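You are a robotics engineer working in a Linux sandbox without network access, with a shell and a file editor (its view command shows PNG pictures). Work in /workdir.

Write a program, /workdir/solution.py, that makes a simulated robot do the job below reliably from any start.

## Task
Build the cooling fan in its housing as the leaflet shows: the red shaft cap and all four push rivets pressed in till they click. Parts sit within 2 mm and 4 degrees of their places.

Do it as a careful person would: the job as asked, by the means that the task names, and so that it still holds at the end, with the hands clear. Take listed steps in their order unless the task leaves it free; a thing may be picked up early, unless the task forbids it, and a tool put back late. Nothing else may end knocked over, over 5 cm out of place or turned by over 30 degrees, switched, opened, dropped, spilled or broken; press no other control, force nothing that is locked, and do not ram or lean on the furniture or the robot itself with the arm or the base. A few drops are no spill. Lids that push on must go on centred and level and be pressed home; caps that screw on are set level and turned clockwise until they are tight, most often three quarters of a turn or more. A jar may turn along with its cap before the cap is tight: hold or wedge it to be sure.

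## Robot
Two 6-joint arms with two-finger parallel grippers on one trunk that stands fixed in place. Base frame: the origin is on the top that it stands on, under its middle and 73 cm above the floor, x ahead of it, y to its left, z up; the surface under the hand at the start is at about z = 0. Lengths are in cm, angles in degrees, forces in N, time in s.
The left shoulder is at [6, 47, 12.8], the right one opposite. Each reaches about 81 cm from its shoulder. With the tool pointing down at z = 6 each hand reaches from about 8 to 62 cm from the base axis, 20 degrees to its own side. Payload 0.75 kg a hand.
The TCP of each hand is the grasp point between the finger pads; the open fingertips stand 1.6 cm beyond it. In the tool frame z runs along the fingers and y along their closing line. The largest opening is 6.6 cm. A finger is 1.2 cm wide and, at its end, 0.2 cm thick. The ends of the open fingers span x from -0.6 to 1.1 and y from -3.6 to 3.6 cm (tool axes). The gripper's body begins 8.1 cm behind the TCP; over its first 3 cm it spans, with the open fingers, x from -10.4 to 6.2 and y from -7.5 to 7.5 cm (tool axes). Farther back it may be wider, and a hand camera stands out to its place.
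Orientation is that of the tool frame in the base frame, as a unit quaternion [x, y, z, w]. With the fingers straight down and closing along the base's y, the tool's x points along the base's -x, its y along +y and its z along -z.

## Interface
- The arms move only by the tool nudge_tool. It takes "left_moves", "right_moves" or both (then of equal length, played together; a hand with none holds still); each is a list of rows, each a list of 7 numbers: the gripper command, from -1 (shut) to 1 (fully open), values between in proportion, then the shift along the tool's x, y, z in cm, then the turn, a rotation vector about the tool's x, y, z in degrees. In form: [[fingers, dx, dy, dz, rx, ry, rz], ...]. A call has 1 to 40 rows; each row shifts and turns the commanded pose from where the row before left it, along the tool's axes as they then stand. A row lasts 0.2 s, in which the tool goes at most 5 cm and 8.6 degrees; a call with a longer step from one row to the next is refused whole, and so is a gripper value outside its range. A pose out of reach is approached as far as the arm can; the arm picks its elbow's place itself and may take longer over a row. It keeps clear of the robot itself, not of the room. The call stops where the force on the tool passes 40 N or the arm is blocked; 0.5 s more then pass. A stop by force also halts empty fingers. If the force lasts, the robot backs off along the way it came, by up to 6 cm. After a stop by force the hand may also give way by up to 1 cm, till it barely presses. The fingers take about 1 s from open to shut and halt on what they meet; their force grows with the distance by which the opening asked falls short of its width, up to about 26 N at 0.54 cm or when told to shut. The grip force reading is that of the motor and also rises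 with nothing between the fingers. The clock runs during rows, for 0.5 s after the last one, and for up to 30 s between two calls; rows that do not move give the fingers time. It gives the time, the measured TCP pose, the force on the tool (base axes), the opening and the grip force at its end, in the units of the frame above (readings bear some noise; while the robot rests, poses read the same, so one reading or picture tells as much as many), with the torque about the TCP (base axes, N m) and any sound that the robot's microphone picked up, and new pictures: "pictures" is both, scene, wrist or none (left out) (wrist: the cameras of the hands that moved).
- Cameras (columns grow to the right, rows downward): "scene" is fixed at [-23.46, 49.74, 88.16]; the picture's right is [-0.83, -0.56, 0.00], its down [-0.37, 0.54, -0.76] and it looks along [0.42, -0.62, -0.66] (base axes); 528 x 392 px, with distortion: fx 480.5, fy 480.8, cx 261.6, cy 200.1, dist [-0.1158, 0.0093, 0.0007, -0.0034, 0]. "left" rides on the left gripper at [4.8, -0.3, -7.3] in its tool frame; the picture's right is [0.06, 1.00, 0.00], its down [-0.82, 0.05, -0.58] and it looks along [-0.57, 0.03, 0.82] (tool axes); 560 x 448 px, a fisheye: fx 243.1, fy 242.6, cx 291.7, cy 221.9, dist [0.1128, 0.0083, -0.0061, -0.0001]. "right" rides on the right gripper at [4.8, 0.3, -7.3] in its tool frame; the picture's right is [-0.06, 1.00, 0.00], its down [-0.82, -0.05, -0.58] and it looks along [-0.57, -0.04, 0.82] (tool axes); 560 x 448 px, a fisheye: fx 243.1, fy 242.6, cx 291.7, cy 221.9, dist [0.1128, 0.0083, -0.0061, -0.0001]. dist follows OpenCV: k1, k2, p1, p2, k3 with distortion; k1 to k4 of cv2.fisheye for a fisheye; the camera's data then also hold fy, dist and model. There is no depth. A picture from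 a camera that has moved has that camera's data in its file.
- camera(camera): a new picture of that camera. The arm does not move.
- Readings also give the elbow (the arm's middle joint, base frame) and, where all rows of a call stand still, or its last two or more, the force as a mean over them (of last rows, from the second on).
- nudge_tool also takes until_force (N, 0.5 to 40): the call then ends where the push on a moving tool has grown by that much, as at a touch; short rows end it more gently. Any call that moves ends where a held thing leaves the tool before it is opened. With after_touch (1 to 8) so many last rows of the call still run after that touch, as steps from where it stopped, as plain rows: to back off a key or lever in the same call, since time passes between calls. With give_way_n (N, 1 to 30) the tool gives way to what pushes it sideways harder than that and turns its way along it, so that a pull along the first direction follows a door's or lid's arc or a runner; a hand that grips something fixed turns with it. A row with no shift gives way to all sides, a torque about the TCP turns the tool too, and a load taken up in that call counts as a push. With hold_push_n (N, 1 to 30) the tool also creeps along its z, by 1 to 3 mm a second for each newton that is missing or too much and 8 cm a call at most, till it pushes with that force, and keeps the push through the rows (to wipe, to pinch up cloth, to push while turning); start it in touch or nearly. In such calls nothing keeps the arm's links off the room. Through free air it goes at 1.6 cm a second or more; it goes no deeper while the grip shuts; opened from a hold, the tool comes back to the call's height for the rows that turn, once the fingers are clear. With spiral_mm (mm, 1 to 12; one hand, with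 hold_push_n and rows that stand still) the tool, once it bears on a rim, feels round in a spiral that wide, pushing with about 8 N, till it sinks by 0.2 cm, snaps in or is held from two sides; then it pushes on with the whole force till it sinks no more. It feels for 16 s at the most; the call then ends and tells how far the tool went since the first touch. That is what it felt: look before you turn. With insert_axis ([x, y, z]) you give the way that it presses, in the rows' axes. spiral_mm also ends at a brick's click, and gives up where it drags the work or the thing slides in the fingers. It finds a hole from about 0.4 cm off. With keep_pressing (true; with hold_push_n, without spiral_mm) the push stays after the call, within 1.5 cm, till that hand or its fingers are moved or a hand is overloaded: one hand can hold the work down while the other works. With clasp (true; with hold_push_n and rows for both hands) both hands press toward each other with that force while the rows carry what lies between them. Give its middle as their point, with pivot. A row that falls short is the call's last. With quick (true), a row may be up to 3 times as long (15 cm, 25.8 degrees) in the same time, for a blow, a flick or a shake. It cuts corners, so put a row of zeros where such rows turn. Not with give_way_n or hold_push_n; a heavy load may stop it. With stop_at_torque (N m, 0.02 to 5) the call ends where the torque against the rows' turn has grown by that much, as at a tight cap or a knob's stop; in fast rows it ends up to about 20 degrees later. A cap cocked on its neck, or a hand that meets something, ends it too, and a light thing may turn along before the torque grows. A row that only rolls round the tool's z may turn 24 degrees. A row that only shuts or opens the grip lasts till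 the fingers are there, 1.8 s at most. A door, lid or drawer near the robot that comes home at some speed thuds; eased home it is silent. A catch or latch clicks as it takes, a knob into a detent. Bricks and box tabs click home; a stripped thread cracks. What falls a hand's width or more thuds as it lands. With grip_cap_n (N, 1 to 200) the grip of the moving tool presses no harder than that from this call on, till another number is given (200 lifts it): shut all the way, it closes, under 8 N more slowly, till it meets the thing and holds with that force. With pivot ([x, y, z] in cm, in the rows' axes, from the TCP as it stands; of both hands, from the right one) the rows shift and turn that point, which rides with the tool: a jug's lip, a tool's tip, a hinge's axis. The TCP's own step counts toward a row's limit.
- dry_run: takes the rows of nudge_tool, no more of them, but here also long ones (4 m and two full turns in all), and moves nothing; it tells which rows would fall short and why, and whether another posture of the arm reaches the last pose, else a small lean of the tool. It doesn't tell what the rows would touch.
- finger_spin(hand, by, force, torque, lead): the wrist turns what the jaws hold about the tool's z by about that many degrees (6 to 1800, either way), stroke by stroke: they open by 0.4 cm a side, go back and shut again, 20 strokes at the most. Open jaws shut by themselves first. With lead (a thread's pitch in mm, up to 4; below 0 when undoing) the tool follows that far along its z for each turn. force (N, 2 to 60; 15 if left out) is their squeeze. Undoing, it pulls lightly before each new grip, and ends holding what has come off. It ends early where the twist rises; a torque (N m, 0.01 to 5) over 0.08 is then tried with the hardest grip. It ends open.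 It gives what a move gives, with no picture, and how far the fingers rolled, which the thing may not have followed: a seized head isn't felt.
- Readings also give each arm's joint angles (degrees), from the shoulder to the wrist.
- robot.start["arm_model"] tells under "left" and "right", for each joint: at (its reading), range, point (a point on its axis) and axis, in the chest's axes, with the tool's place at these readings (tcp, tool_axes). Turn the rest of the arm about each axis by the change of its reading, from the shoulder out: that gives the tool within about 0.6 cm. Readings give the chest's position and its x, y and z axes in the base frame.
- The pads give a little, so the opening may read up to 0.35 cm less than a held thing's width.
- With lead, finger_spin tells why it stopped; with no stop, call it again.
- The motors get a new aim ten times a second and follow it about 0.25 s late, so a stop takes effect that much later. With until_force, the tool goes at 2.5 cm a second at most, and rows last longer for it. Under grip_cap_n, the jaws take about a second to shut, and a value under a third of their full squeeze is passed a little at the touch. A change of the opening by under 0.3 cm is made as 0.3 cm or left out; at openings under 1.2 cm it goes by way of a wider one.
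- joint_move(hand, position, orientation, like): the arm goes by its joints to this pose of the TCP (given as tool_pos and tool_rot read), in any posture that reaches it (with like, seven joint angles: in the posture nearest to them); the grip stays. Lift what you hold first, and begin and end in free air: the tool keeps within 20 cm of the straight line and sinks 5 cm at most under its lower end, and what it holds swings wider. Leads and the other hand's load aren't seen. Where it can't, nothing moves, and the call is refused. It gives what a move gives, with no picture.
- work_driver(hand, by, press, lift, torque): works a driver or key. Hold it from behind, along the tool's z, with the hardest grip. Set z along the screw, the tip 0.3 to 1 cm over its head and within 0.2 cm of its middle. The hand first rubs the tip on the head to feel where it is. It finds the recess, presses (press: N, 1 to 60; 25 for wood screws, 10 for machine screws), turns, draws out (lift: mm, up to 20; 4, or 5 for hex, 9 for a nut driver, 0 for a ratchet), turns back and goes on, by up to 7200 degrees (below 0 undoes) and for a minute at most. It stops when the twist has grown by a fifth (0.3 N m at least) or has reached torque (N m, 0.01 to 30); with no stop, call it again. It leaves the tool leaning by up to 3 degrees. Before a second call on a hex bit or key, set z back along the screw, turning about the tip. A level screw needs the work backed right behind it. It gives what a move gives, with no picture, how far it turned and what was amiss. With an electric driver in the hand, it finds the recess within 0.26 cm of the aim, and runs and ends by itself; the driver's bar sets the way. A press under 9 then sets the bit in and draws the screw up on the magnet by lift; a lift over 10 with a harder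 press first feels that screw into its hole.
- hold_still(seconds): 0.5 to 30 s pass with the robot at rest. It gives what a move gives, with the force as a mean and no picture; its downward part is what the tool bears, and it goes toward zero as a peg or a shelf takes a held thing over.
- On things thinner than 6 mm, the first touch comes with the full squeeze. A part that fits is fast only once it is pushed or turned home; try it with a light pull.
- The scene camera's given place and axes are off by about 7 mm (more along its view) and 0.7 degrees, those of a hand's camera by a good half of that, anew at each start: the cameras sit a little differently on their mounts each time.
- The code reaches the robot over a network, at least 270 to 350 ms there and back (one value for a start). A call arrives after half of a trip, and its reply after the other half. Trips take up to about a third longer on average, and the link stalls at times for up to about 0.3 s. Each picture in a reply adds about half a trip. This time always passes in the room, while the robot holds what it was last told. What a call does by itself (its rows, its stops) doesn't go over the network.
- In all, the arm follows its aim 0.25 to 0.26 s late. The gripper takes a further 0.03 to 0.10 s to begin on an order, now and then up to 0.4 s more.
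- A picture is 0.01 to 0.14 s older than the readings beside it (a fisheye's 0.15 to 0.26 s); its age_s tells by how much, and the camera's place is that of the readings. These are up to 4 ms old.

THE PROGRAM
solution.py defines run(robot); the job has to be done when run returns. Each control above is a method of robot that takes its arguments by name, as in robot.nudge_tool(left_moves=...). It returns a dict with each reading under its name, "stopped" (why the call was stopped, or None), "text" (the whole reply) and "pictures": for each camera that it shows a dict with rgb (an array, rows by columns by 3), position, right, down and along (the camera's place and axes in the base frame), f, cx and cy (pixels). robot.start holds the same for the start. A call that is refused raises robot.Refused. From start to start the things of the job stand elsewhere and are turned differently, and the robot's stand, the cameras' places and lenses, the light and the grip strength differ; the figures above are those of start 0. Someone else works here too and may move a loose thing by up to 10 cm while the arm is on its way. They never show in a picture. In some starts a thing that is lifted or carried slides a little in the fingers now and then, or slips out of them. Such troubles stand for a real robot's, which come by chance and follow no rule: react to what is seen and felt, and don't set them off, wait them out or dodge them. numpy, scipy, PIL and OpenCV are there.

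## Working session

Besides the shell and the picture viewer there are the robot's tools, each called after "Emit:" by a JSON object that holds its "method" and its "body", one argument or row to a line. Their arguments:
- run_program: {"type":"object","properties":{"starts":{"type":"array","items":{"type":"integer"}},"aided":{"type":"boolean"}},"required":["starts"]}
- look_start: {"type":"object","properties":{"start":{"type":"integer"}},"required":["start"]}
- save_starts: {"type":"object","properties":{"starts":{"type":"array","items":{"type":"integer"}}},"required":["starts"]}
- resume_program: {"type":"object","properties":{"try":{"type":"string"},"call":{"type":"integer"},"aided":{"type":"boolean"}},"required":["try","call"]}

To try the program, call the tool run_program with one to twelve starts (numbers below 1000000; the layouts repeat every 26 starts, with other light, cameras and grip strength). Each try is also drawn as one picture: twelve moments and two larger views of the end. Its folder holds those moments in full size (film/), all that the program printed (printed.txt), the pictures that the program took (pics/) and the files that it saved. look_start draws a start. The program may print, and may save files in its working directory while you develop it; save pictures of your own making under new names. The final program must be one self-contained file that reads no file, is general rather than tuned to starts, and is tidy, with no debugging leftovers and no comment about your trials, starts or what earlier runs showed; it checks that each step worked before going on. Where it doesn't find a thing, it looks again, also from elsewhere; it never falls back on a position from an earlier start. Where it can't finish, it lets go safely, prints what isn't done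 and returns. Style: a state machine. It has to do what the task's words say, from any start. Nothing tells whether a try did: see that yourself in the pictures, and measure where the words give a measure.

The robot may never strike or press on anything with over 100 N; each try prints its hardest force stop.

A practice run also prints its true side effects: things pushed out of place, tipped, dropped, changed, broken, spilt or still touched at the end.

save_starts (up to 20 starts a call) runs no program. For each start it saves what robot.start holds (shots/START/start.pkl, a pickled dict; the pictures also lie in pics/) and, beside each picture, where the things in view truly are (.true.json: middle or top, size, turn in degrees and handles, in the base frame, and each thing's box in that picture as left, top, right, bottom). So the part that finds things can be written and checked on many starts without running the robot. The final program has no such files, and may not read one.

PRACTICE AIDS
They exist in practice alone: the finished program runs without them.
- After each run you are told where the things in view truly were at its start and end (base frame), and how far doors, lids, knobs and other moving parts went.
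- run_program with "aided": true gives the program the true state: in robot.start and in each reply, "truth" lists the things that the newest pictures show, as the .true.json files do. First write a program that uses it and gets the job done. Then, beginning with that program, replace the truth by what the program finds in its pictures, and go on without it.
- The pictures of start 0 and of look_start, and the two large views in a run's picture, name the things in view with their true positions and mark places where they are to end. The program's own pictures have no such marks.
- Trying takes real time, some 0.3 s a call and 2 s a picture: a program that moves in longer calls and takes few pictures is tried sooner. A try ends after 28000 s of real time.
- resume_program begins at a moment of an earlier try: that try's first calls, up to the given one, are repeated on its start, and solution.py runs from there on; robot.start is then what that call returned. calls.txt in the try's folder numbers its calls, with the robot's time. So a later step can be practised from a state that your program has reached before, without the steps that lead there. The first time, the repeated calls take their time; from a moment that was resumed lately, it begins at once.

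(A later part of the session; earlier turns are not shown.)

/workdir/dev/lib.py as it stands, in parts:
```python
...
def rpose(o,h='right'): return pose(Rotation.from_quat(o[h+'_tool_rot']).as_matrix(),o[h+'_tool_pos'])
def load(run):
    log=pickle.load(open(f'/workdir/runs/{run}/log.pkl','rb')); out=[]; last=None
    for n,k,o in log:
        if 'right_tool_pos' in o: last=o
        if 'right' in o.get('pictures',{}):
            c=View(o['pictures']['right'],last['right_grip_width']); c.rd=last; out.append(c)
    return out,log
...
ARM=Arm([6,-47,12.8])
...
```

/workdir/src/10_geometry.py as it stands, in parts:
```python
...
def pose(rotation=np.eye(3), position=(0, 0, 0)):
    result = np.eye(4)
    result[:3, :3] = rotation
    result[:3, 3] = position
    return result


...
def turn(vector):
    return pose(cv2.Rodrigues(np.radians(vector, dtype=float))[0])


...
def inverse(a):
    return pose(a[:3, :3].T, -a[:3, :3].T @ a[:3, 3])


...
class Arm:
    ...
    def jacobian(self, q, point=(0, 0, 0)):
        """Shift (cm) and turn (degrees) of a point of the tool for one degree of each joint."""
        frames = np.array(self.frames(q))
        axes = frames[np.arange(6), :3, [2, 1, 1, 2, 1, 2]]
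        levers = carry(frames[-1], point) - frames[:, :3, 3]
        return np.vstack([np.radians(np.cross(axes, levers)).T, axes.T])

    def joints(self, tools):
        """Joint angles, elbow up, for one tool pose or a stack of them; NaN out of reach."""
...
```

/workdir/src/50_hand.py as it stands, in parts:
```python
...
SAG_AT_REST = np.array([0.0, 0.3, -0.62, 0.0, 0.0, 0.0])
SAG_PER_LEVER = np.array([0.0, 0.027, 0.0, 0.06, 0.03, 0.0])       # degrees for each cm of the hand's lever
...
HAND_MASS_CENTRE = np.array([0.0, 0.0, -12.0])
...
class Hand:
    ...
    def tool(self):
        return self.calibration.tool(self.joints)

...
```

```bash
cd /workdir && cat > /tmp/t.py <<'E'
exec(open('/workdir/dev/lib.py').read())
def sag(q): return SAG_AT_REST+SAG_PER_LEVER*np.degrees(ARM.jacobian(q,HAND_MASS_CENTRE)[2])
for run,i0,n in (('024_start73',280,4),('024_start93',305,120),('024_start93',629,5),('023_start73',322,25),('024_start6',136,60),('024_start73',138,60),('024_start93',243,50)):
    L=pickle.load(open(f'/workdir/runs/{run}/log.pkl','rb'))
    aim=None; A={}
    for i,(nm,k,o) in enumerate(L):
        if nm=='joint_move' and k['hand']=='right':
            if i>i0: break
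            aim=pose(Rotation.from_quat(k['orientation']).as_matrix(),k['position'])
        if nm=='nudge_tool' and aim is not None and 'refused' not in o:
            for r in k['right_moves']: aim=aim@pose(turn(r[4:])[:3,:3],r[1:4])
            if o['stopped']: aim=rpose(o)
        if aim is not None and 'right_tool_pos' in o: A[i]=(aim,rpose(o))
    js=[j for j in range(i0+2,i0+n) if j in A]; a0,p0=A[i0]; q0=ARM.joints(p0)
    # the command at i0 that explains the later poses
    est=[ARM.tool(ARM.joints(A[j][1])+sag(ARM.joints(A[j][1])))@inverse(A[j][0])@a0 for j in js]
    dq=np.median([ARM.joints(e)-q0 for e in est],0)
    print(run,i0,len(js),'cmd-joints',dq.round(1),'sag',sag(q0).round(1),'my aim-joints',(ARM.joints(a0)-q0).round(1), 'opened-j',(ARM.joints(A[i0+1][1])-q0).round(1))
E
python /tmp/t.py
```

```text
024_start73 280 2 cmd-joints [ 0.3  0.3  5.6 -5.4 -4.4  7.3] sag [ 0.  -1.1 -0.6 -0.2 -0.1  0. ] my aim-joints [0.3 0.9 0.9 1.3 0.9 0.1] opened-j [ 0.1 -0.  -0.1  0.1 -0.2 -0.2]
024_start93 305 104 cmd-joints [ 0.8 -0.9  4.2 -2.5 -3.4  4.6] sag [ 0.  -1.1 -0.6 -0.2 -0.   0. ] my aim-joints [-0.   1.2  0.3  2.  -0.6 -0.3] opened-j [-0.  -0.1  0.1 -0.1 -0.4  0.3]
024_start93 629 2 cmd-joints [ 0.9  0.6  3.5 -2.1 -2.7  4.4] sag [ 0.  -0.9 -0.6 -0.2  0.   0. ] my aim-joints [0.2 0.7 0.8 1.8 0.1 0.4] opened-j [-0.  -0.   0.   0.1 -0.1  0.1]
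023_start73 322 21 cmd-joints [ 1.7 -1.3  4.7 -4.8 -3.9  7.3] sag [ 0.  -1.1 -0.6 -0.2 -0.1  0. ] my aim-joints [ 1.1  1.1  0.5  1.8  1.  -0.1] opened-j [ 0.1  0.  -0.  -0.2 -0.1  0. ]
024_start6 136 51 cmd-joints [-0.2 -0.  -0.7  0.   0.4  0.1] sag [ 0.  -1.  -0.6  0.   0.   0. ] my aim-joints [-0.  -0.3 -0.3 -0.1  0.3  0.3] opened-j [-0.   0.3  0.1  0.   0.2  0.1]
024_start73 138 52 cmd-joints [-0.1  0.1 -0.2  0.2  0.6 -0. ] sag [ 0.  -1.1 -0.6 -0.  -0.   0. ] my aim-joints [-0.1  0.3  0.   0.3  0.7 -0. ] opened-j [-0.  0. -0.  0.  0. -0.]
024_start93 243 42 cmd-joints [-0.2  0.8  1.3 -2.1  1.   0.3] sag [ 0.  -1.1 -0.6  0.2 -0.1  0. ] my aim-joints [-0.4  2.   0.7 -1.6  1.2 -0.5] opened-j [-0.2 -0.1  0.3 -0.3  0.   0.2]
```

```bash
cd /workdir && ls && wc -l src/*.py && cat src/50_hand.py
```

```text
build.py
builds
dev
pics
runs
shots
solution.py
src
start0
survey.py
   160 src/10_geometry.py
   218 src/20_picture.py
   217 src/30_models.py
    86 src/40_calibration.py
   149 src/50_hand.py
   129 src/60_room.py
   194 src/70_plan.py
   242 src/75_parts.py
   727 src/80_job.py
  2122 total


# ---------------------------------------------------------------------------
# Moving the right hand
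# ---------------------------------------------------------------------------

FRICTION_PLAY = np.array([0.27, 0.63, 0.52, 0.15, 0.15, 0.25])     # degrees that a joint trails its aim
SAG_AT_REST = np.array([0.0, 0.3, -0.62, 0.0, 0.0, 0.0])
SAG_PER_LEVER = np.array([0.0, 0.027, 0.0, 0.06, 0.03, 0.0])       # degrees for each cm of the hand's lever
JOINT_STIFFNESS = np.array([43.0, 265.0, 227.0, 10.4, 37.1, 10.4])  # N m / rad
HAND_MASS_CENTRE = np.array([0.0, 0.0, -12.0])
MAX_ROWS = 40


class Trouble(Exception):
    """A step cannot go on as planned."""


def read_pose(reply):
    return pose(Rotation.from_quat(reply["right_tool_rot"]).as_matrix(), reply["right_tool_pos"])


class Hand:
    """Takes the hand to true poses, allowing for the joints' friction, sag and reading errors."""

    def __init__(self, robot):
        start = robot.start
        self.robot = robot
        self.arm = Arm(start["chest position"]
                       + np.array(start["arm_model"]["right"]["point"][1]) @ np.array(start["chest axes"]))
        camera = View(start["pictures"]["right"], FULL_OPENING).read_pose
        self.calibration = Calibration(self.arm, inverse(read_pose(start)) @ camera)
        self.opening = FULL_OPENING
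        self.extra_trail = np.zeros((2, 6))
        self.clicks = self.pops = 0             # how often a part has been heard to go home, and to come loose
        self._note(start)
        self.aim = self.joints

    def _note(self, reply):
        self.reply = reply
        self.joints = self.arm.joints(read_pose(reply))
        self.width = reply["right_grip_width"]
        self.support = reply["right_ft_force"][2]
        heard = str(reply.get("heard"))
        self.clicks += heard.count("snap") + heard.count("click")
        self.pops += heard.count("pop")

    @property
    def tool(self):
        return self.calibration.tool(self.joints)

    def _trail(self, joints, sense):
        """By how much the aims must lead joints that turn in this sense (-1 to 1 each)."""
        lever = np.degrees(self.arm.jacobian(joints, HAND_MASS_CENTRE)[2])
        learnt = self.extra_trail[0] * (1 - sense) / 2 + self.extra_trail[1] * (1 + sense) / 2
        return SAG_AT_REST + SAG_PER_LEVER * lever + FRICTION_PLAY * sense + learnt

    def _rows(self, aims):
        tools = [self.arm.tool(aim) for aim in (self.aim, *aims)]
        steps = [inverse(before) @ after for before, after in zip(tools, tools[1:])]
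        fingers = float(np.clip(2 * self.opening / FULL_OPENING - 1, -1, 1))
        return [[fingers, *step[:3, 3].tolist(), *rotation_vector(step[:3, :3]).tolist()] for step in steps]

    def _subdivided(self, start, path, pace):
        """The path in steps of at most pace cm and 2 * pace degrees."""
        steps = []
        for before, after in zip((start, *path), path):
            rate = self.arm.jacobian((before + after) / 2) @ (after - before)
            count = int(max(np.linalg.norm(rate[:3]), np.linalg.norm(rate[3:]) / 2,
                            np.abs(after - before).max() / 3) / pace) + 1
            steps.extend(np.linspace(before, after, count + 1)[1:])
        return np.array(steps)

    def _nudge(self, aims, pictures="none"):
        self._note(self.robot.nudge_tool(right_moves=self._rows(aims), pictures=pictures))
        self.aim = aims[-1]
        if self.reply["stopped"]:
            self.aim = self.joints
            raise Trouble(self.reply["stopped"])

    def _send(self, aims):
        aims = self._subdivided(self.aim, aims, 3.6)
        for first in range(0, len(aims), MAX_ROWS):
            self._nudge(aims[first:first + MAX_ROWS])
            if "short by" in self.reply["text"]:
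                raise Trouble("a move fell short")

    def take_aim(self):
        """Tell the arm, in free air, an aim that is known in the base frame; rows only shift that aim."""
        aim = self.joints + self._trail(self.joints, np.zeros(6))
        tool = self.arm.tool(aim)
        self._note(self.robot.joint_move(hand="right", position=tool[:3, 3].tolist(),
                                         orientation=Rotation.from_matrix(tool[:3, :3]).as_quat().tolist()))
        self.aim = aim

    def _aims(self, path, pace):
        path = self._subdivided(self.joints, path, pace)
        senses = np.clip(np.diff(path, axis=0, prepend=[self.joints]) / 0.04, -1, 1)
        return np.array([joints + self._trail(joints, sense) for joints, sense in zip(path, senses)]), senses[-1]

    def can_follow(self, path):
        """Whether the robot lets the arm go along this path of joint readings."""
        aims = self._aims(path, 3.0)[0]
        sample = aims[np.unique(np.linspace(0, len(aims) - 1, MAX_ROWS).round().astype(int))]
        return "fall short" not in self.robot.dry_run(right_moves=self._rows(sample))["text"]

    def follow(self, path, pace=3.0, free=True):
        """Go along a path of joint readings; a move through free air refines the friction estimate."""
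        aims, sense = self._aims(path, pace)
        self._send([*aims, aims[-1]])
        if free:
            miss = np.clip(path[-1] - self.joints, -0.5, 0.5)
            self.extra_trail += miss * np.array([0.4 - 0.2 * sense, 0.4 + 0.2 * sense]) * np.abs(sense)
            self.extra_trail = np.clip(self.extra_trail, -0.6, 0.6)

    def line(self, start, target):
        """Joint readings along the straight line between two true poses."""
        step = difference(target, start)
        count = int(np.linalg.norm(step[:3]) / 1.5 + np.linalg.norm(step[3:]) / 5) + 1
        path = self.calibration.joints(np.array([displaced(start, step * (k + 1) / count) for k in range(count)]))
        if np.isnan(path).any():
            raise Trouble("a pose is out of reach")
        return path

    def glide(self, target, pace=1.0, free=True):
        self.follow(self.line(self.tool, target), pace, free)

    def settle(self, target, point=TIP, aside=0.06, upright=0.15, tries=6):
        """Correct the pose until a point that rides with the tool is where the target puts it."""
        for _ in range(tries):
            miss = carry(target, point) - carry(self.tool, point)
            askew = np.linalg.norm(difference(target, self.tool)[3:]) > 0.8
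            if not askew and np.linalg.norm(miss[:2]) < aside and abs(miss[2]) < upright:
                break
            self.glide(target if askew else shift(*miss * [1, 1, abs(miss[2]) > upright / 2]) @ self.tool)

    def bear(self, start, force, point):
        """Add a downward force (N) at a point to the aim start, with nothing sideways."""
        torques = -force * np.degrees(self.arm.jacobian(self.joints, point)[2]) / 100
        aim = start + np.degrees(torques / JOINT_STIFFNESS)
        self._send([*np.linspace(self.aim, aim, 5)[1:], aim])

    def grip(self, opening):
        self.opening = opening
        self._nudge([self.aim] * 2)

    def look(self):
        self._nudge([self.aim], "wrist")
        return self.calibration.place(View(self.reply["pictures"]["right"], max(self.width, 0)))
```

```bash
cd /workdir && cat src/80_job.py
```

```text
# ---------------------------------------------------------------------------
# The job, as a state machine
# ---------------------------------------------------------------------------

LOOKOUTS = [(15, 27, -22), (60, 27, -22), (72, 38, 0), (42, 38, 0),     # the arm's swing, its reach, the hand's lean
            (10, 38, 0), (25, 48, 15), (50, 48, 15), (72, 48, 15)]
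LOOKOUT_HEIGHT = 22.0
HOVER = 3.0
SIGHTINGS = 9
PATIENCE = 120                              # states that may pass without a part being fitted
SURE = 0.7                                  # the share of matching edges from which a find is beyond doubt
CRAMPED = 5.0                               # the cost of a grip from which it is worth making room
MOST_SLIDE = 4.2
PUSHES = (3, 6, 9, 12, 15, 19, 23, 27, 31, 35)
FIRM_PUSH = 25.0                            # the force felt at which a part that has not clicked is pressed no harder
NUDGES = [(0, 0), (0, 0), (0.13, 0), (-0.13, 0), (0, 0.13), (0, -0.13)]


class State(Enum):
    PREPARE = auto()        # move the left hand out of the way
    LEARN_FINGERS = auto()  # find the right hand's fingers in its camera
    SURVEY = auto()         # look over the table and find the housing
    CALIBRATE = auto()      # look at the housing from all round, to learn the arm's errors
    REVISIT = auto()        # look at the housing closely again
    MAP = auto()            # find the loose parts and whatever is in the way
    CHOOSE = auto()         # take up the leaflet's next step
    SEEK = auto()           # look from all round where a part may have fallen or been moved to
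    APPROACH = auto()       # hover over the part and see exactly how it lies
    SLIDE_FAN = auto()      # draw the fan away from a part that has fallen too close to it
    GRASP = auto()
    SET_DOWN = auto()       # lay the part where it can be taken again in a better grip
    CARRY = auto()
    ALIGN = auto()
    INSERT = auto()
    PRESS = auto()          # press the held part until it clicks
    RELEASE = auto()
    CHECK = auto()          # see that the part sits in the fan
    PUSH_HOME = auto()      # press a part that has not clicked with the shut fingertips
    RECOVER = auto()
    FINISH = auto()
    DONE = auto()


class Job:
    def __init__(self, robot):
        self.robot = robot
        self.hand = Hand(robot)
        self.calibration = self.hand.calibration
        self.shoulder = self.hand.arm.shoulder
        self.structure = [post(np.eye(4), 5, 100), post(shift(*self.shoulder[:2]), 11, 10),
                          Solid(shift(y=self.shoulder[1] - SIDE_ROOM - 50), 500, 50, 100)]
        self.views = []
        self.boards = []
        self.boxes = []
        self.loose = []
        self.fitted = []
        self.silent = []                        # fitted parts that no push has made click
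        self.empty_holes = list(HOLES)
        self.fan = None                         # the housing's pose
        self.fan_lost = False
        self.slid = np.zeros(3)                 # how far the hand has slid it
        self.slide = None
        self.thing = None                       # the part at hand
        self.grip = None
        self.held = None                        # its pose in the tool frame
        self.seat = None                        # its pose to be, in the housing's frame
        self.goal = None                        # the tool's pose that puts it there
        self.last_seen = None                   # where it was when it got lost
        self.leads = []                         # places where it may be
        self.empty_places = deque(maxlen=8)
        self.failed_grips = deque(maxlen=8)
        self.effort = self.rounds = self.tries = self.looks = self.pushes = 0

    def run(self):
        state = State.PREPARE
        while state is not State.DONE:
            self.effort += 1
            if self.effort > PATIENCE and (self.held is None or state is State.RECOVER):
                state = State.FINISH
            try:
                state = getattr(self, state.name.lower())()
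            except (Trouble, self.robot.Refused, ValueError) as trouble:
                print(f"{state.name}: {trouble}")
                state = State.RECOVER

    # ----- what is known -----

    @property
    def part(self):
        return STEPS[len(self.fitted)] if len(self.fitted) < len(STEPS) else None

    @property
    def calibrated(self):
        return len(self.calibration.sightings) >= SIGHTINGS

    @property
    def fan_edges(self):
        return guarded_edges if GUARD in self.fitted else frame_edges if self.fitted else housing_edges

    @property
    def clicked(self):
        """Whether the part at hand has been heard to go home, and all those before it are still home."""
        return self.hand.clicks - self.hand.pops > sum(part.small for part in self.fitted) - len(self.silent)

    @property
    def holding(self):
        return self.held is not None and self.hand.width > ANY_WIDTH[0]

    @property
    def nose(self):
        """The held part's leading point, in the tool frame."""
        return carry(self.held, Z * self.part.outline[:, 2].min())

    @property
    def filled_holes(self):
        return [hole for hole in HOLES if hole not in self.empty_holes]

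    def fan_solids(self):
        if self.fan is None:
            return []
        if self.fan_lost:
            return [post(self.fan, 19, GUARD_SEAT + KNOB_TOP)]
        cylinders = [(0, 0, SHANK_RADIUS, SHAFT_TOP)]
        cylinders += [(x, y, radius, part.seat + top) for part in self.fitted[:3] for x, y, radius, _, top in part.body]
        cylinders += [(*hole, FLANGE_RADIUS, RIVET_SEAT + HEAD_TOP) for hole in self.filled_holes]
        return [Solid(self.fan, HOUSING_HALF, HOUSING_HALF, HOUSING_TOP, bore=BORE_RADIUS),
                *(post(self.fan @ shift(x, y), radius, top) for x, y, radius, top in cylinders)]

    def solids(self, fan=True):
        """Everything on the table but the part at hand; a leaflet not yet found is put right behind the housing."""
        boards = self.boards or ([] if self.fan is None else [board(shift(self.fan[0, 3] + 8, self.fan[1, 3]))])
        loose = [solid for thing in self.loose if thing is not self.thing for solid in thing.solids()]
        return self.structure + boards + self.boxes + loose + (self.fan_solids() if fan else [])

    def screens(self):
        """The solids that are tall and full enough to hide a part; the leaflets without their safety margin."""
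        leaflets = [Solid(solid.where, *solid.core, -0.5) for solid in self.boards]
        return leaflets + [box for box in self.boxes if box.top > SLAB_TOP] + self.fan_solids()[:1]

    def supports(self):
        """The solids that a part may come to lie on."""
        return [solid for solid in self.solids() if solid not in self.structure + self.boards]

    def load(self):
        """Points on the outside of the held part, in the tool frame."""
        return None if self.held is None else carry(self.held, self.part.outline[::2])

    def height_over_goal(self):
        return (carry(self.hand.tool, self.nose) - carry(self.goal, self.nose))[2]

    def seat_of(self, where):
        """The seat that the part stands in at this pose, if any."""
        part, local = self.part, inverse(self.fan) @ where
        angle = min(part.seat_turns, key=lambda angle: abs(wrapped(angle - heading(local[:3, 0]))))
        seat = min((placed(*middle, part.seat, angle) for middle in (HOLES if part is RIVET else [(0, 0)])),
                   key=lambda seat: apart(seat, local))
        off = np.array([apart(seat, local), local[2, 3] - part.seat, angle_between(local[:3, 2], Z)])
        square = part is not GUARD or angle_between(local[:3, 0], seat[:3, 0]) < 2
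        return seat if square and (off < part.seating).all() else None

    def is_fitted_rivet(self, where):
        middle = carry(inverse(self.fan) @ where, Z * RIVET.middle)
        return any(np.linalg.norm(middle - [*hole, RIVET_SEAT + RIVET.middle]) < 0.9 for hole in self.filled_holes)

    def note_fitted(self):
        if self.part is RIVET:
            self.empty_holes.remove(tuple(self.seat[:2, 3]))
        self.fitted.append(self.part)
        self.effort, self.pushes, self.leads, self.last_seen = 0, 0, [], None
        return State.CHOOSE

    def note_lost(self, where):
        self.last_seen = where
        self.leads.insert(0, where)
        return State.SEEK

    # ----- moving -----

    def awkwardness(self, tools, opening, solids, wanted, load=None):
        return awkwardness(self.calibration, tools, opening, solids, wanted, load)

    def detour(self, tools):
        return np.nan_to_num(np.linalg.norm(self.calibration.joints(tools) - self.hand.joints, axis=-1)) / 400

    def grip_costs(self, grips):
        """What each grip costs: by its kind, for want of room, and for being like one that has failed."""
        middle = carry(self.thing.pose, Z * self.part.middle)
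        solids = [solid for solid in self.solids()      # but for low ones that it lies among, like the blades
                  if solid.distance(middle) > 0.2 or not 0 < solid.top < 3]
        tools, openings = np.array([grip.tool for grip in grips]), np.array([grip.opening for grip in grips])
        costs = np.array([grip.cost for grip in grips])
        for failed in self.failed_grips:
            costs += 2 * np.exp(-(((tools - failed)[:, :3] * [3, 3, 3, 0.5]) ** 2).sum((1, 2)))
        for opening, height in product(set(openings), (0, HOVER)):
            chosen = openings == opening
            costs[chosen] += self.awkwardness(shift(z=height) @ tools[chosen], opening, solids, 1.0)
        return costs

    def freeing_slide(self, grips, cost):
        """A short slide of the fan that leaves clearly more room for these grips, if there is one."""
        fan, best = self.fan, None
        if not (self.fitted and self.thing.flat and self.fan_solids()[0].distance(self.thing.place[:3, 3]) < 4):
            return None
        walls = carry(fan, np.vstack([HOUSING_FEET[:, POINT], *(np.array([[*hole, 0]]) * 1.15 for hole in HOLES)]) + Z)
        solids = self.solids(fan=False) + self.thing.solids()
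        needed = np.minimum([solid.distance(walls).min() - 0.05 for solid in solids], 0.4)
        for angle, length in product(range(-195, -74, 15), (2, 3, 4)):
            step = length * turn(Z * angle)[:3, 0]
            swept = walls + np.linspace(0, step, 4)[:, None]
            if np.linalg.norm(self.slid + step) < MOST_SLIDE and all(
                    solid.distance(swept).min() > least for solid, least in zip(solids, needed)):
                self.fan = shift(*step) @ fan
                eased = self.grip_costs(grips).min() + length / 4
                cost, best = (eased, step) if eased < cost - (2 if best is None else 0) else (cost, best)
        self.fan = fan
        return best

    def go(self, end, solids, widening=0.25):
        """Go to a posture, if there is a clear way; whether there was."""
        hand = self.hand
        for path in islice(routes(self.calibration, hand.joints, end, hand.opening, solids, self.load(), widening), 2):
            if hand.can_follow(path):
                hand.follow(path, 2.5)
                if np.linalg.norm(difference(hand.tool, self.calibration.tool(end))[:3]) > 1.4:
                    hand.take_aim()
                    hand.follow(np.array([end]))
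                return True
        return False

    def travel(self, tools, costs, avoid=()):
        """Go to the cheapest of these poses that the arm can get to, if need be by way of the open; its index."""
        solids = [*self.solids(), CLUTTER, *avoid, *(self.thing.solids() if self.thing in self.loose else [])]
        best, in_the_open = np.argsort(costs)[:min(np.isfinite(costs).sum(), 12)], np.r_[OPEN_ARM, self.hand.joints[3:]]
        for cornered in (False, True):
            if cornered and not any(self.go(in_the_open, solids, widening) for widening in (0.25, 0.1, 0)):
                break
            for index in best:
                if self.go(self.calibration.joints(tools[index]), solids):
                    return index
        raise Trouble("there is no clear way to go")

    def go_to_lookout(self, swing, reach, lean):
        tool = tool_at([reach, 0, LOOKOUT_HEIGHT], 0, lean)
        self.travel([placed(*self.shoulder[:2], 0, swing - less) @ tool for less in (0, 4, 8)], np.arange(3))

    def lift(self, rise=HOVER):
        """Raise the hand straight up, or, at the end of its reach, up and inward."""
        try:
            path = self.hand.line(self.hand.tool, shift(z=rise) @ self.hand.tool)
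        except Trouble:
            path = [raised(self.calibration, self.hand.joints, carry(self.hand.tool, TIP)[2] + rise, 0.8)]
        self.hand.follow(np.array(path), 1.0)

    def close_on(self, grip):
        """Go down into a grip and shut the fingers; the tool's pose as they began to shut."""
        hand, target = self.hand, grip.tool
        if hand.opening != grip.opening:
            hand.grip(grip.opening)
        hand.settle(shift(z=1.4) @ target, aside=0.1, upright=0.3)
        for height in (0.8, 0.3):
            hand.glide(shift(z=height) @ target)
            if (carry(hand.tool, TIP) - carry(target, TIP))[2] > height + 0.35 and hand.support > 5:
                raise Trouble("the fingers have met something on their way down")
        hand.settle(target, aside=0.08, upright=0.1, tries=3)
        tool = hand.tool
        hand.grip(0)
        if not grip.widths[0] < hand.width < grip.widths[1]:
            hand.grip(grip.opening)
            raise Trouble("the fingers have missed their hold")
        return tool

    def let_down(self, goal, heights):
        """Lower the held part by steps, but not on once it has met something."""
        self.goal = goal
        for height in heights:
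            self.hand.glide(shift(z=height) @ goal, free=False)
            if self.clicked or self.height_over_goal() > height + 0.4:
                break

    def press_until_click(self, point):
        start, clicks = self.hand.aim, self.hand.clicks
        for force in PUSHES:
            if self.clicked or self.hand.clicks > clicks or self.hand.support > FIRM_PUSH:
                break
            self.hand.bear(start, force, point)

    def push_on(self, top):
        """Press on the top of a part with the shut fingertips."""
        options = np.array(list(product(range(0, 360, 15), (0, 8, -8))))
        tools = np.array([tool_at(top, yaw, lean) for yaw, lean in options])
        costs = self.awkwardness(tools, 0, self.solids(fan=False), 1) + self.detour(tools) + np.abs(options[:, 1]) / 8
        self.hand.grip(0)
        target = tools[self.travel(shift(z=HOVER) @ tools, costs)]
        self.hand.settle(shift(z=1.3) @ target)
        for height in (0.8, 0.5, 0.2, -0.1):
            self.hand.glide(shift(z=height) @ target, free=False)
            if (carry(self.hand.tool, TIP) - top)[2] > height + 0.2 and self.hand.support > 5:
< truncated lines 300-421 >
...esh = [spot for spot in spots if all(apart(spot, place) > 5 for place in self.empty_places)
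                 and all(solid.distance(spot[:3, 3]) > 2 for solid in self.structure)]
        return [place for place in (self.last_seen, self.fan) if place is not None] + fresh[:2]

    def sees_seated(self, view):
        """Whether a view shows the part in its seat."""
        part, seat = self.part, self.fan @ self.seat
        fit = search([view], part.seated_edges, [seat], 6, (0.3, 0.3, 0.3, 2, 2, 5), (3, 2, 2))
        if part is ROTOR:       # in its seat it covers the motor's red coils
            hub = view.indices(view.project(carry(seat, ring(1.5, HUB_TOP, 36, 0)[:, POINT])))
            if np.percentile(view.channels[RED][hub], 90) > 0.08:
                return False
        return fit.good(0.45 if part.small else 0.65, 10) and self.seat_of(fit.pose) is not None

    # ----- the states -----

    def prepare(self):
        if self.robot.start["left_tool_pos"][1] < 30:
            self.robot.joint_move(hand="left", position=[35, 40, 26], orientation=[0, 1, 0, 0])
        self.hand.take_aim()
        return State.LEARN_FINGERS

    def learn_fingers(self):
        self.tries += 1
        self.go_to_lookout((13, 64, 47, 30)[self.tries % 4], 36, -5)
        views = []
        for opening in (1.6, 3.3, 4.9, FULL_OPENING):
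            self.hand.grip(opening)
            views.insert(0, self.hand.look())
        return State.SURVEY if self.calibration.learn_fingers(views) else State.LEARN_FINGERS

    def survey(self):
        self.views, self.thing = [], None
        for swing, reach, lean in LOOKOUTS:
            self.go_to_lookout(swing - (0, 7, 3, 11)[self.rounds % 4], reach - (0, 0, 3)[self.rounds % 3], lean)
            self.views.append(self.look_wide())
        found = self.find_fan(self.views)
        if self.calibrated:
            return State.REVISIT
        self.rounds += not found
        return State.CALIBRATE if found else State.SURVEY

    def calibrate(self):
        for view in islice(self.look_round(self.fan), 2 * SIGHTINGS):
            rough = len(self.calibration.sightings) < 2
            heights, angles, window = ((0, -1.5, 1.5), range(-8, 9, 4), 50) if rough else ((0,), (-2, 0, 2), 20)
            guesses = [self.fan @ placed(0, 0, z, angle) for z, angle in product(heights, angles)]
            fit = search([view], self.fan_edges, guesses, window, (2, 2, 2, 4, 4, 6), (6, 4, 3, 2, 2))
            if not fit.good(0.6, 80):
                break
            self.fan = self.calibration.add_sighting(view, fit)
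            if self.calibrated:
                return State.MAP
        return State.SURVEY

    def revisit(self):
        self.find_fan(list(islice(self.look_round(self.fan), 4)))
        return State.SURVEY if self.fan_lost else State.MAP

    def map(self):
        views = [self.calibration.place(view) for view in self.views]
        self.boards = self.boards or Plan(views, self.shoulder).boards()
        height = RIVET_SEAT + HEAD_TOP if GUARD in self.fitted else HOUSING_TOP
        conceal(views, [Solid(self.fan, HOUSING_HALF, HOUSING_HALF, height), *self.boards])
        plan = Plan(views, self.shoulder)
        self.loose, self.boxes = [], []
        for part in (ROTOR, GUARD):
            self.loose += self.find_loose(part, plan, views)[:1]
        ears = [post(thing.place, 8.4, 3) for thing in self.loose if thing.part is GUARD]
        self.boxes = plan.boxes(self.solids() + ears + [post(self.fan, BORE_RADIUS, 3)])
        conceal(views, [box for box in self.boxes if box.top > SLAB_TOP])
        plan = Plan(views, self.shoulder)
        for part in (CAP, RIVET):
            self.loose += self.find_loose(part, plan, views)
        self.leads = self.hunches(plan)
        return State.CHOOSE

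    def choose(self):
        if self.part is None:
            return State.FINISH
        self.thing = next((thing for thing in self.loose if thing.part is self.part), None)
        self.looks = 0
        return State.APPROACH if self.thing is not None else State.SEEK if self.leads else State.SURVEY

    def seek(self):
        part, lead = self.part, self.leads.pop(0)
        self.thing = None
        views = list(islice(self.look_over(lead), 7))
        if views and apart(lead, self.fan) < SWEEP_RADIUS:
            self.find_fan(views)
        fits = hunt(part, views, lead[:2, 3], self.screens(), self.supports()) if views else []
        things = [Thing(part, fit.pose, fit.share) for fit in fits
                  if fit.good(0.55, 50) and not self.is_fitted_rivet(fit.pose)][:STEPS[len(self.fitted):].count(part)]
        if not things:
            self.empty_places.append(lead)
            return State.CHOOSE
        for thing in things:
            self.thing, self.seat = thing, self.seat_of(thing.pose)
            if self.seat is not None:
                return State.PUSH_HOME if part.small else self.note_fitted()
        others = [other for other in self.loose
                  if other.part is not part or all(apart(other.place, new.place) > 1.5 for new in things)]
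        self.loose = sorted(things + others, key=lambda thing: thing.share < SURE)
        return State.CHOOSE

    def approach(self):
        thing, part, hand = self.thing, self.part, self.hand
        if self.looks and part is RIVET and thing.flat and thing.tilt == part.tilts[0]:
            self.grip = LEANING_GRIP.at(thing.place)
            if self.grip_costs([self.grip])[0] < 1.35:
                self.travel([shift(z=2) @ self.grip.tool], [0])
                return State.GRASP
        grips = thing.grips()
        hovers = np.array([shift(z=HOVER) @ grip.tool for grip in grips])
        costs = self.grip_costs(grips) + self.detour(hovers)
        if part is not RIVET:
            seats = np.array([self.fan @ placed(0, 0, part.seat + part.lifts[0], angle) for angle in part.seat_turns])
            costs += [strain(self.calibration.joints(seats @ inverse(thing.pose) @ grip.tool)).min() if grip.fits else 0
                      for grip in grips]
        if costs.min() > CRAMPED:
            self.slide = self.freeing_slide(grips, costs.min())
            if self.slide is not None:
                return State.SLIDE_FAN
        if not np.isfinite(costs).any():
            print(f"APPROACH: there is no room to take the {part.name}")
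            self.loose.remove(thing)
            return State.CHOOSE
        if not self.looks:
            hand.grip(grips[np.argmin(costs)].opening)
        before = hand.tool
        self.grip = grips[self.travel(hovers, costs)]
        way = difference(hand.tool, before)
        if self.looks > 2 or (self.looks and np.linalg.norm(way[:3]) < 1.2 and np.linalg.norm(way[3:]) < 20):
            return State.GRASP
        fit = thing.sight(hand.look())
        if not fit.good(0.55, 25):
            self.loose.remove(thing)
            self.empty_places.append(thing.place)
            self.failed_grips.append(self.grip.tool)
            return self.note_lost(thing.place) if thing.share > SURE else State.CHOOSE
        thing.put(fit.pose, settle=thing.flat)
        thing.share = max(thing.share, fit.share)
        self.looks += 1
        return State.APPROACH

    def slide_fan(self):
        hand, handle = self.hand, GUARD if GUARD in self.fitted else ROTOR
        grips = [grip.at(self.fan @ shift(z=handle.seat)) for grip in handle.grips if grip.fits]
        tools, step = np.array([grip.tool for grip in grips]), shift(*self.slide)
        costs = np.array([grip.cost for grip in grips]) + self.detour(tools)
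        for where in (shift(z=HOVER), step):
            costs += self.awkwardness(where @ tools, handle.release, self.solids(fan=False), 1)
        self.slid += self.slide
        hand.grip(handle.release)
        grip = grips[self.travel(shift(z=HOVER) @ tools, costs)]
        self.close_on(replace(grip, opening=handle.release))
        hand.glide(step @ shift(z=-0.1) @ hand.tool, 0.6, free=False)
        self.fan = step @ self.fan
        hand.grip(handle.release)
        self.lift()
        return self.note_lost(self.thing.place)

    def grasp(self):
        hand, thing = self.hand, self.thing
        self.failed_grips.append(self.grip.tool)
        self.loose.remove(thing)
        held = inverse(self.close_on(self.grip)) @ thing.pose
        self.failed_grips.pop()
        self.held = shift(y=-carry(held, Z * self.part.middle)[1]) @ held
        self.seat, self.leads, self.tries = None, [], 0
        self.lift()
        if not self.grip.fits:
            return State.SET_DOWN
        if self.part is not RIVET and not self.fit_held(hand.look()):
            raise Trouble(f"the {self.part.name} is not seen in the fingers")
        return State.CARRY

    def set_down(self):
        hand, part, solids = self.hand, self.part, self.solids()
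        places = np.array([placed(x, y, 0, yaw)
                           for x, y, yaw in product(range(14, 45, 3), range(-42, -5, 3), range(0, 360, 20))])
        tools = places @ (part.rest if self.grip.lie is None else self.grip.lie) @ inverse(self.held)
        costs = self.awkwardness(tools, self.grip.opening, solids, 3, self.load()) + self.detour(tools)
        costs += np.linalg.norm(places[:, :2, 3] - hand.tool[:2, 3], axis=1) / 100
        if part is RIVET:
            costs += self.awkwardness(places @ LEANING_GRIP.tool, LEANING_GRIP.opening, solids, 3)
        self.seat = None
        self.let_down(tools[self.travel(shift(z=2) @ tools, costs)], (0.4, 0.1, -0.1))
        self.thing.put(hand.tool @ self.held, settle=True)
        hand.grip(self.grip.opening)
        self.held = None
        self.loose.insert(0, self.thing)
        self.lift()
        return State.SURVEY if self.fan_lost else State.CHOOSE

    def carry(self):
        part, middle = self.part, (0, 0)
        if part is RIVET:
            middle = max(self.empty_holes, key=lambda hole: apart(self.fan @ shift(*hole), shift(*self.shoulder)))
        seats = np.array([placed(*middle, part.seat, angle) for angle in part.seat_turns])
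        tools, solids = self.fan @ seats @ inverse(self.held), self.solids(fan=part is RIVET)
        seat_costs = self.awkwardness(shift(z=0.4) @ tools, self.hand.width + 0.3, solids, 0.25 if part is RIVET else 1)
        backs = (4, 2, 0) if part is GUARD else (0,)            # the guard hides the housing unless it is held back
        above = np.array([shift(*Z * (part.lifts[0] + 1.5) - back * unit(tool[:3, 0] * [1, 1, 0])) @ tool
                          for back in backs for tool in tools])
        costs = np.concatenate([seat_costs - back / 4 for back in backs])
        costs += self.awkwardness(above, part.release, solids, 1) + self.detour(above)
        self.seat = seats[self.travel(above, costs) % len(seats)]
        return State.ALIGN

    def align(self):
        for lift in self.part.lifts:
            view = self.hand.look()
            seen = self.fit_held(view)
            fit = self.fit_fan(view, self.fan_edges)
            if fit.missed > max(fit.matched, 4):
                self.fan_lost = True
                raise Trouble("the housing is not where it was")
            if not seen:
                raise Trouble(f"the {self.part.name} is not seen in the fingers")
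            self.fan = levelled(fit.pose)
            self.goal = shift(*NUDGES[self.tries % len(NUDGES)]) @ fit.pose @ self.seat @ inverse(self.held)
            self.hand.settle(shift(z=lift) @ self.goal, self.nose)
        return State.INSERT

    def insert(self):
        part = self.part
        self.let_down(self.goal, part.steps)
        if self.clicked or self.height_over_goal() < part.slack:
            return State.PRESS if part.small else State.RELEASE
        self.tries += 1
        self.hand.glide(shift(z=part.lifts[0]) @ self.goal, free=False)
        return State.ALIGN if self.tries < len(NUDGES) else State.SET_DOWN

    def press(self):
        self.press_until_click(self.nose)
        return State.RELEASE

    def release(self):
        """The fingers open while the hand still bears down, or the arm would pull at the part as it springs back."""
        self.hand.grip(self.part.release)
        self.held = None
        self.lift()
        return State.CHECK

    def check(self):
        view = self.hand.look()
        fit = self.fit_fan(view, outer_edges if self.part is GUARD else self.fan_edges)
        if fit.good(0.5, 25):
            self.fan = fit.pose
        seen, self.fan = self.sees_seated(view), levelled(self.fan)
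        if self.clicked if self.part.small else seen:
            return self.note_fitted()
        print(f"CHECK: the {self.part.name} is not home")
        return State.PUSH_HOME if seen else self.note_lost(self.fan @ self.seat)

    def push_home(self):
        part, seats = self.part, [self.seat]
        if self.hand.pops:      # it may be an earlier rivet that has come loose
            seats += [shift(*hole, RIVET_SEAT) for hole in self.filled_holes]
        for seat in seats:
            if not self.clicked:
                self.push_on(carry(self.fan @ seat, Z * part.outline[:, 2].max()))
        self.hand.grip(part.release)
        if self.clicked:
            return State.CHECK
        print(f"PUSH_HOME: the {part.name} does not click")
        self.pushes += 1
        if self.pushes < 4:
            return self.note_lost(self.fan @ self.seat)
        self.silent.append(part)
        return self.note_fitted()

    def recover(self):
        hand = self.hand
        hand.grip(hand.opening if hand.opening or self.held is not None else min(hand.width + 1.2, FULL_OPENING))
        if self.held is not None and self.seat is not None and self.clicked:
            return State.RELEASE
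        lost = None if self.thing is None or self.holding else self.thing.place
        if self.held is not None and not self.holding:
            lost, self.held = hand.tool @ self.held, None
        height = carry(hand.tool, TIP)[2]
        if height < 10:
            self.lift(2 if self.holding else 11 - height)
        hand.take_aim()
        if self.calibration.finger_fit is None:
            return State.LEARN_FINGERS
        if self.holding:
            return State.SET_DOWN
        return State.SURVEY if lost is None or self.fan_lost else self.note_lost(lost)

    def finish(self):
        try:
            if self.holding:
                self.set_down()
            self.go_to_lookout(*LOOKOUTS[4])
        except (Trouble, self.robot.Refused) as trouble:
            print(f"FINISH: {trouble}")
        missing = [part.name for part in (ROTOR, CAP, GUARD) if part not in self.fitted]
        missing += [f"{len(self.empty_holes)} of the {len(HOLES)} push rivets"] * bool(self.empty_holes)
        missing += [f"a {part.name} that has not clicked" for part in self.silent]
        print("Not done: " + ", ".join(missing) + "." if missing else "The fan is built.")
        return State.DONE


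def run(robot):
    Job(robot).run()
```

```bash
cd /workdir && sed -n 295,425p src/80_job.py
```

```text
        target = tools[self.travel(shift(z=HOVER) @ tools, costs)]
        self.hand.settle(shift(z=1.3) @ target)
        for height in (0.8, 0.5, 0.2, -0.1):
            self.hand.glide(shift(z=height) @ target, free=False)
            if (carry(self.hand.tool, TIP) - top)[2] > height + 0.2 and self.hand.support > 5:
                break
        self.press_until_click(TIP)
        self.lift()

    # ----- looking -----

    def look_wide(self):
        if self.hand.opening != FULL_OPENING:
            self.hand.grip(FULL_OPENING)
        return self.hand.look()

    def look_round(self, place):
        """Views of a place, each from a posture as unlike the earlier ones as the arm allows."""
        self.rounds += 1
        tools = np.array([tool_at([*place[:2, 3], 2.5], yaw + 7 * self.rounds, lean) @ shift(*TIP - [1.5, 0, 10.5])
                          for yaw in range(0, 360, 20) for lean in (-35, -20, 0, 20, 35)])
        costs = self.awkwardness(tools, FULL_OPENING, self.solids() + [CLUTTER], 3)
        postures = np.nan_to_num(self.calibration.joints(tools)) * [1, 1, 1, 1.5, 1, 0.6]
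        novelty, visited = 100 - np.abs(postures[:, [3, 5]]).sum(1), []
        while np.isfinite(costs).any():
            visited.append(postures[self.travel(tools, costs - novelty / 25, [post(levelled(place), 9, 8)])])
            novelty = np.linalg.norm(postures[:, None] - visited, axis=2).min(1)
            self.views.append(self.look_wide())
            yield self.views[-1]

    def look_over(self, place):
        """Views that between them show all round a place, behind the housing's walls too."""
        self.rounds += 1
        place, steps = placed(*place[:2, 3], 0, 7 * self.rounds), np.arange(-9, 9.1, 0.75)
        points = carry(place, lattice(steps, steps, [0.6, 2.8, 4.4, 5.6]))
        points = points[np.abs(drop(points, self.supports()) - 0.6) < 0.35]
        tools = place @ np.array([tool_at([x, y, 11], yaw, lean) for x, y, yaw, lean
                                  in product(steps[::6], steps[::6], range(0, 360, 30), (-35, -15, 10))])
        costs = self.awkwardness(tools, FULL_OPENING, self.solids() + [CLUTTER], 3)
        tools, costs = tools[np.isfinite(costs)], costs[np.isfinite(costs)]
        if not len(tools):
            return
        view, shown = self.calibration.place(copy(self.views[0])), []
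        eyes = (tools @ self.calibration.mount)[:, :3, 3]
        for tool, eye in zip(tools, eyes):
            view.camera = tool @ self.calibration.mount
            nearness = np.minimum(20 / np.linalg.norm(points - eye, axis=1), 1)
            shown.append(in_sight(view, points, self.screens()) * nearness ** 3)
        shown = np.array(shown)
        worth = np.exp(-((points - place[:3, 3])[:, :2] ** 2).sum(1) / 100) / (shown.mean(0) + 0.05)
        while True:
            gains = shown @ worth
            best = self.travel(tools, costs - 8 * gains / (gains.max() + 1e-9), [post(place, 12, 7)])
            worth *= 1 - 0.5 * shown[best]
            costs += 4 * np.exp(-((eyes - eyes[best]) ** 2).sum(1) / 16)
            yield self.look_wide()

    def find_fan(self, views):
        """Search the views for the housing, by whatever has been put into it last."""
        feature, radius, around, z = (("blueness", 5.0, 7.5, 4.5) if GUARD in self.fitted else
                                      ("darkness", 4.5, 6.5, 2.5) if self.fitted else ("redness", 2.2, 3.5, 0.8))
        plan = Plan(views, self.shoulder, z)
        spots = plan.spots(getattr(plan, feature), radius, around, self.structure, 8)
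        count, window, spread = 1, 30, (2, 2, 2, 4, 4, 10)
        if self.calibrated:
            spots, count, window, spread = [self.fan[:2, 3], *spots], 2, 16, (1, 1, 0.15, 0.5, 0.5, 10)
        before = 0 if self.fan is None else heading(self.fan[:3, 0])
        fits = [search(best_views(views, np.r_[spot, 3], count), self.fan_edges,
                       [placed(*spot, 0, before + angle) for angle in range(-42, 46, 6)],
                       window, spread, (6, 4, 3, 2, 2)) for spot in spots]
        fits = [fit for fit in fits if fit.good(0.6, 80)]
        if fits:
            self.fan, self.fan_lost = levelled(best_fit(fits).pose), False
        return bool(fits)

    def fit_fan(self, view, model):
        """The fan's pose near where it was last seen; it takes many edges to show that it has shifted."""
        guesses = [self.fan @ turn(Z * angle) for angle in (-2, 0, 2)]
        stayed, shifted = (fit_pose([view], model, start, (0.2, 0.2, 0.1, 0.25, 0.25, 0.7), (3, 2, 2), self.fan)
                           for start in (self.fan, *best_guesses(view, model, guesses, 10, 1)))
        return shifted if shifted.matched > stayed.matched + 10 else stayed

    def fit_held(self, view):
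        """See how the part sits in the fingers, and mask it in the view; False if it is not seen there."""
        part, unmasked = self.part, self.part is RIVET
        axes = shift(*self.held[:3, 3]) @ turn(Y * np.degrees(np.arctan2(self.held[0, 2], self.held[2, 2])))
        camera, expected = inverse(axes) @ self.calibration.mount, inverse(axes) @ self.held
        slips = [(0, 0)] if part.small else product((0, -3, 3, -6, 6), range(-14, 15, 2))
        guesses = [turn(Y * pitch) @ expected @ turn(Z * spin) for pitch, spin in slips]
        starts = [expected, *best_guesses(view, part.held_edges, guesses, 12, 3, camera, unmasked)]
        fit = max((fit_pose([view], part.held_edges, start, part.play, (4, 3, 2, 2), expected, [camera], unmasked)
                   for start in starts), key=lambda fit: fit.matched)
        seen = self.holding and fit.good(0.45, 9)
        if seen:
            self.held = axes @ fit.pose
        if part is GUARD:
            blue = view.channels[BLUE] > 0.12 * (view.channels[GREY] + 0.3)
            view.hidden = view.hidden | ndimage.binary_dilation(blue, np.ones((5, 5)))
        else:
            pixels = view.pixels(carry(inverse(self.calibration.mount), self.load()))
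            view.cover(cv2.convexHull(pixels.astype(np.float32))[:, 0], 2)
        return seen

    def find_loose(self, part, plan, views):
        """Whatever looks like this part on the table, the likeliest first."""
        if part is not RIVET and part in self.fitted:
            return []
        feature, radius, around = part.spot
        solids, finds, things = self.solids(), [], []
        for spot in plan.spots(getattr(plan, feature), radius, around, solids, 12 if part is RIVET else 3):
            pair, place = best_views(views, np.r_[spot, 0.6], 2), placed(*spot)
            fits = [locate(part, [view], place, 5) for view in pair] if part.small else [locate(part, pair, place, 16)]
            doubt = 0.2 * sum(apart(place, empty) < 1.5 for empty in self.empty_places)
            doubt += plan.doubt(spot) if part is RIVET else 0
            finds += [(fit, Thing(part, fit.pose, fit.share - doubt)) for fit in fits]
        for fit, thing in sorted(finds, key=lambda find: -find[1].share * min(find[0].matched, 35)):
            if (thing.share > 0.5 and fit.matched >= 20
                    and all(apart(thing.place, other.place) > 2.2 for other in things)
                    and all(solid.distance(thing.place[:3, 3]) > 0 for solid in solids)):
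                things.append(thing)
        return sorted(things, key=lambda thing: -thing.share)

    def hunches(self, plan):
        """Places that deserve a closer look if the part is not among the loose things."""
        feature, radius, around = self.part.spot
        spots = [placed(*spot) for spot in plan.spots(getattr(plan, feature), radius, around, self.solids(), 12)]
        fresh = [spot for spot in spots if all(apart(spot, place) > 5 for place in self.empty_places)
                 and all(solid.distance(spot[:3, 3]) > 2 for solid in self.structure)]
        return [place for place in (self.last_seen, self.fan) if place is not None] + fresh[:2]

    def sees_seated(self, view):
```

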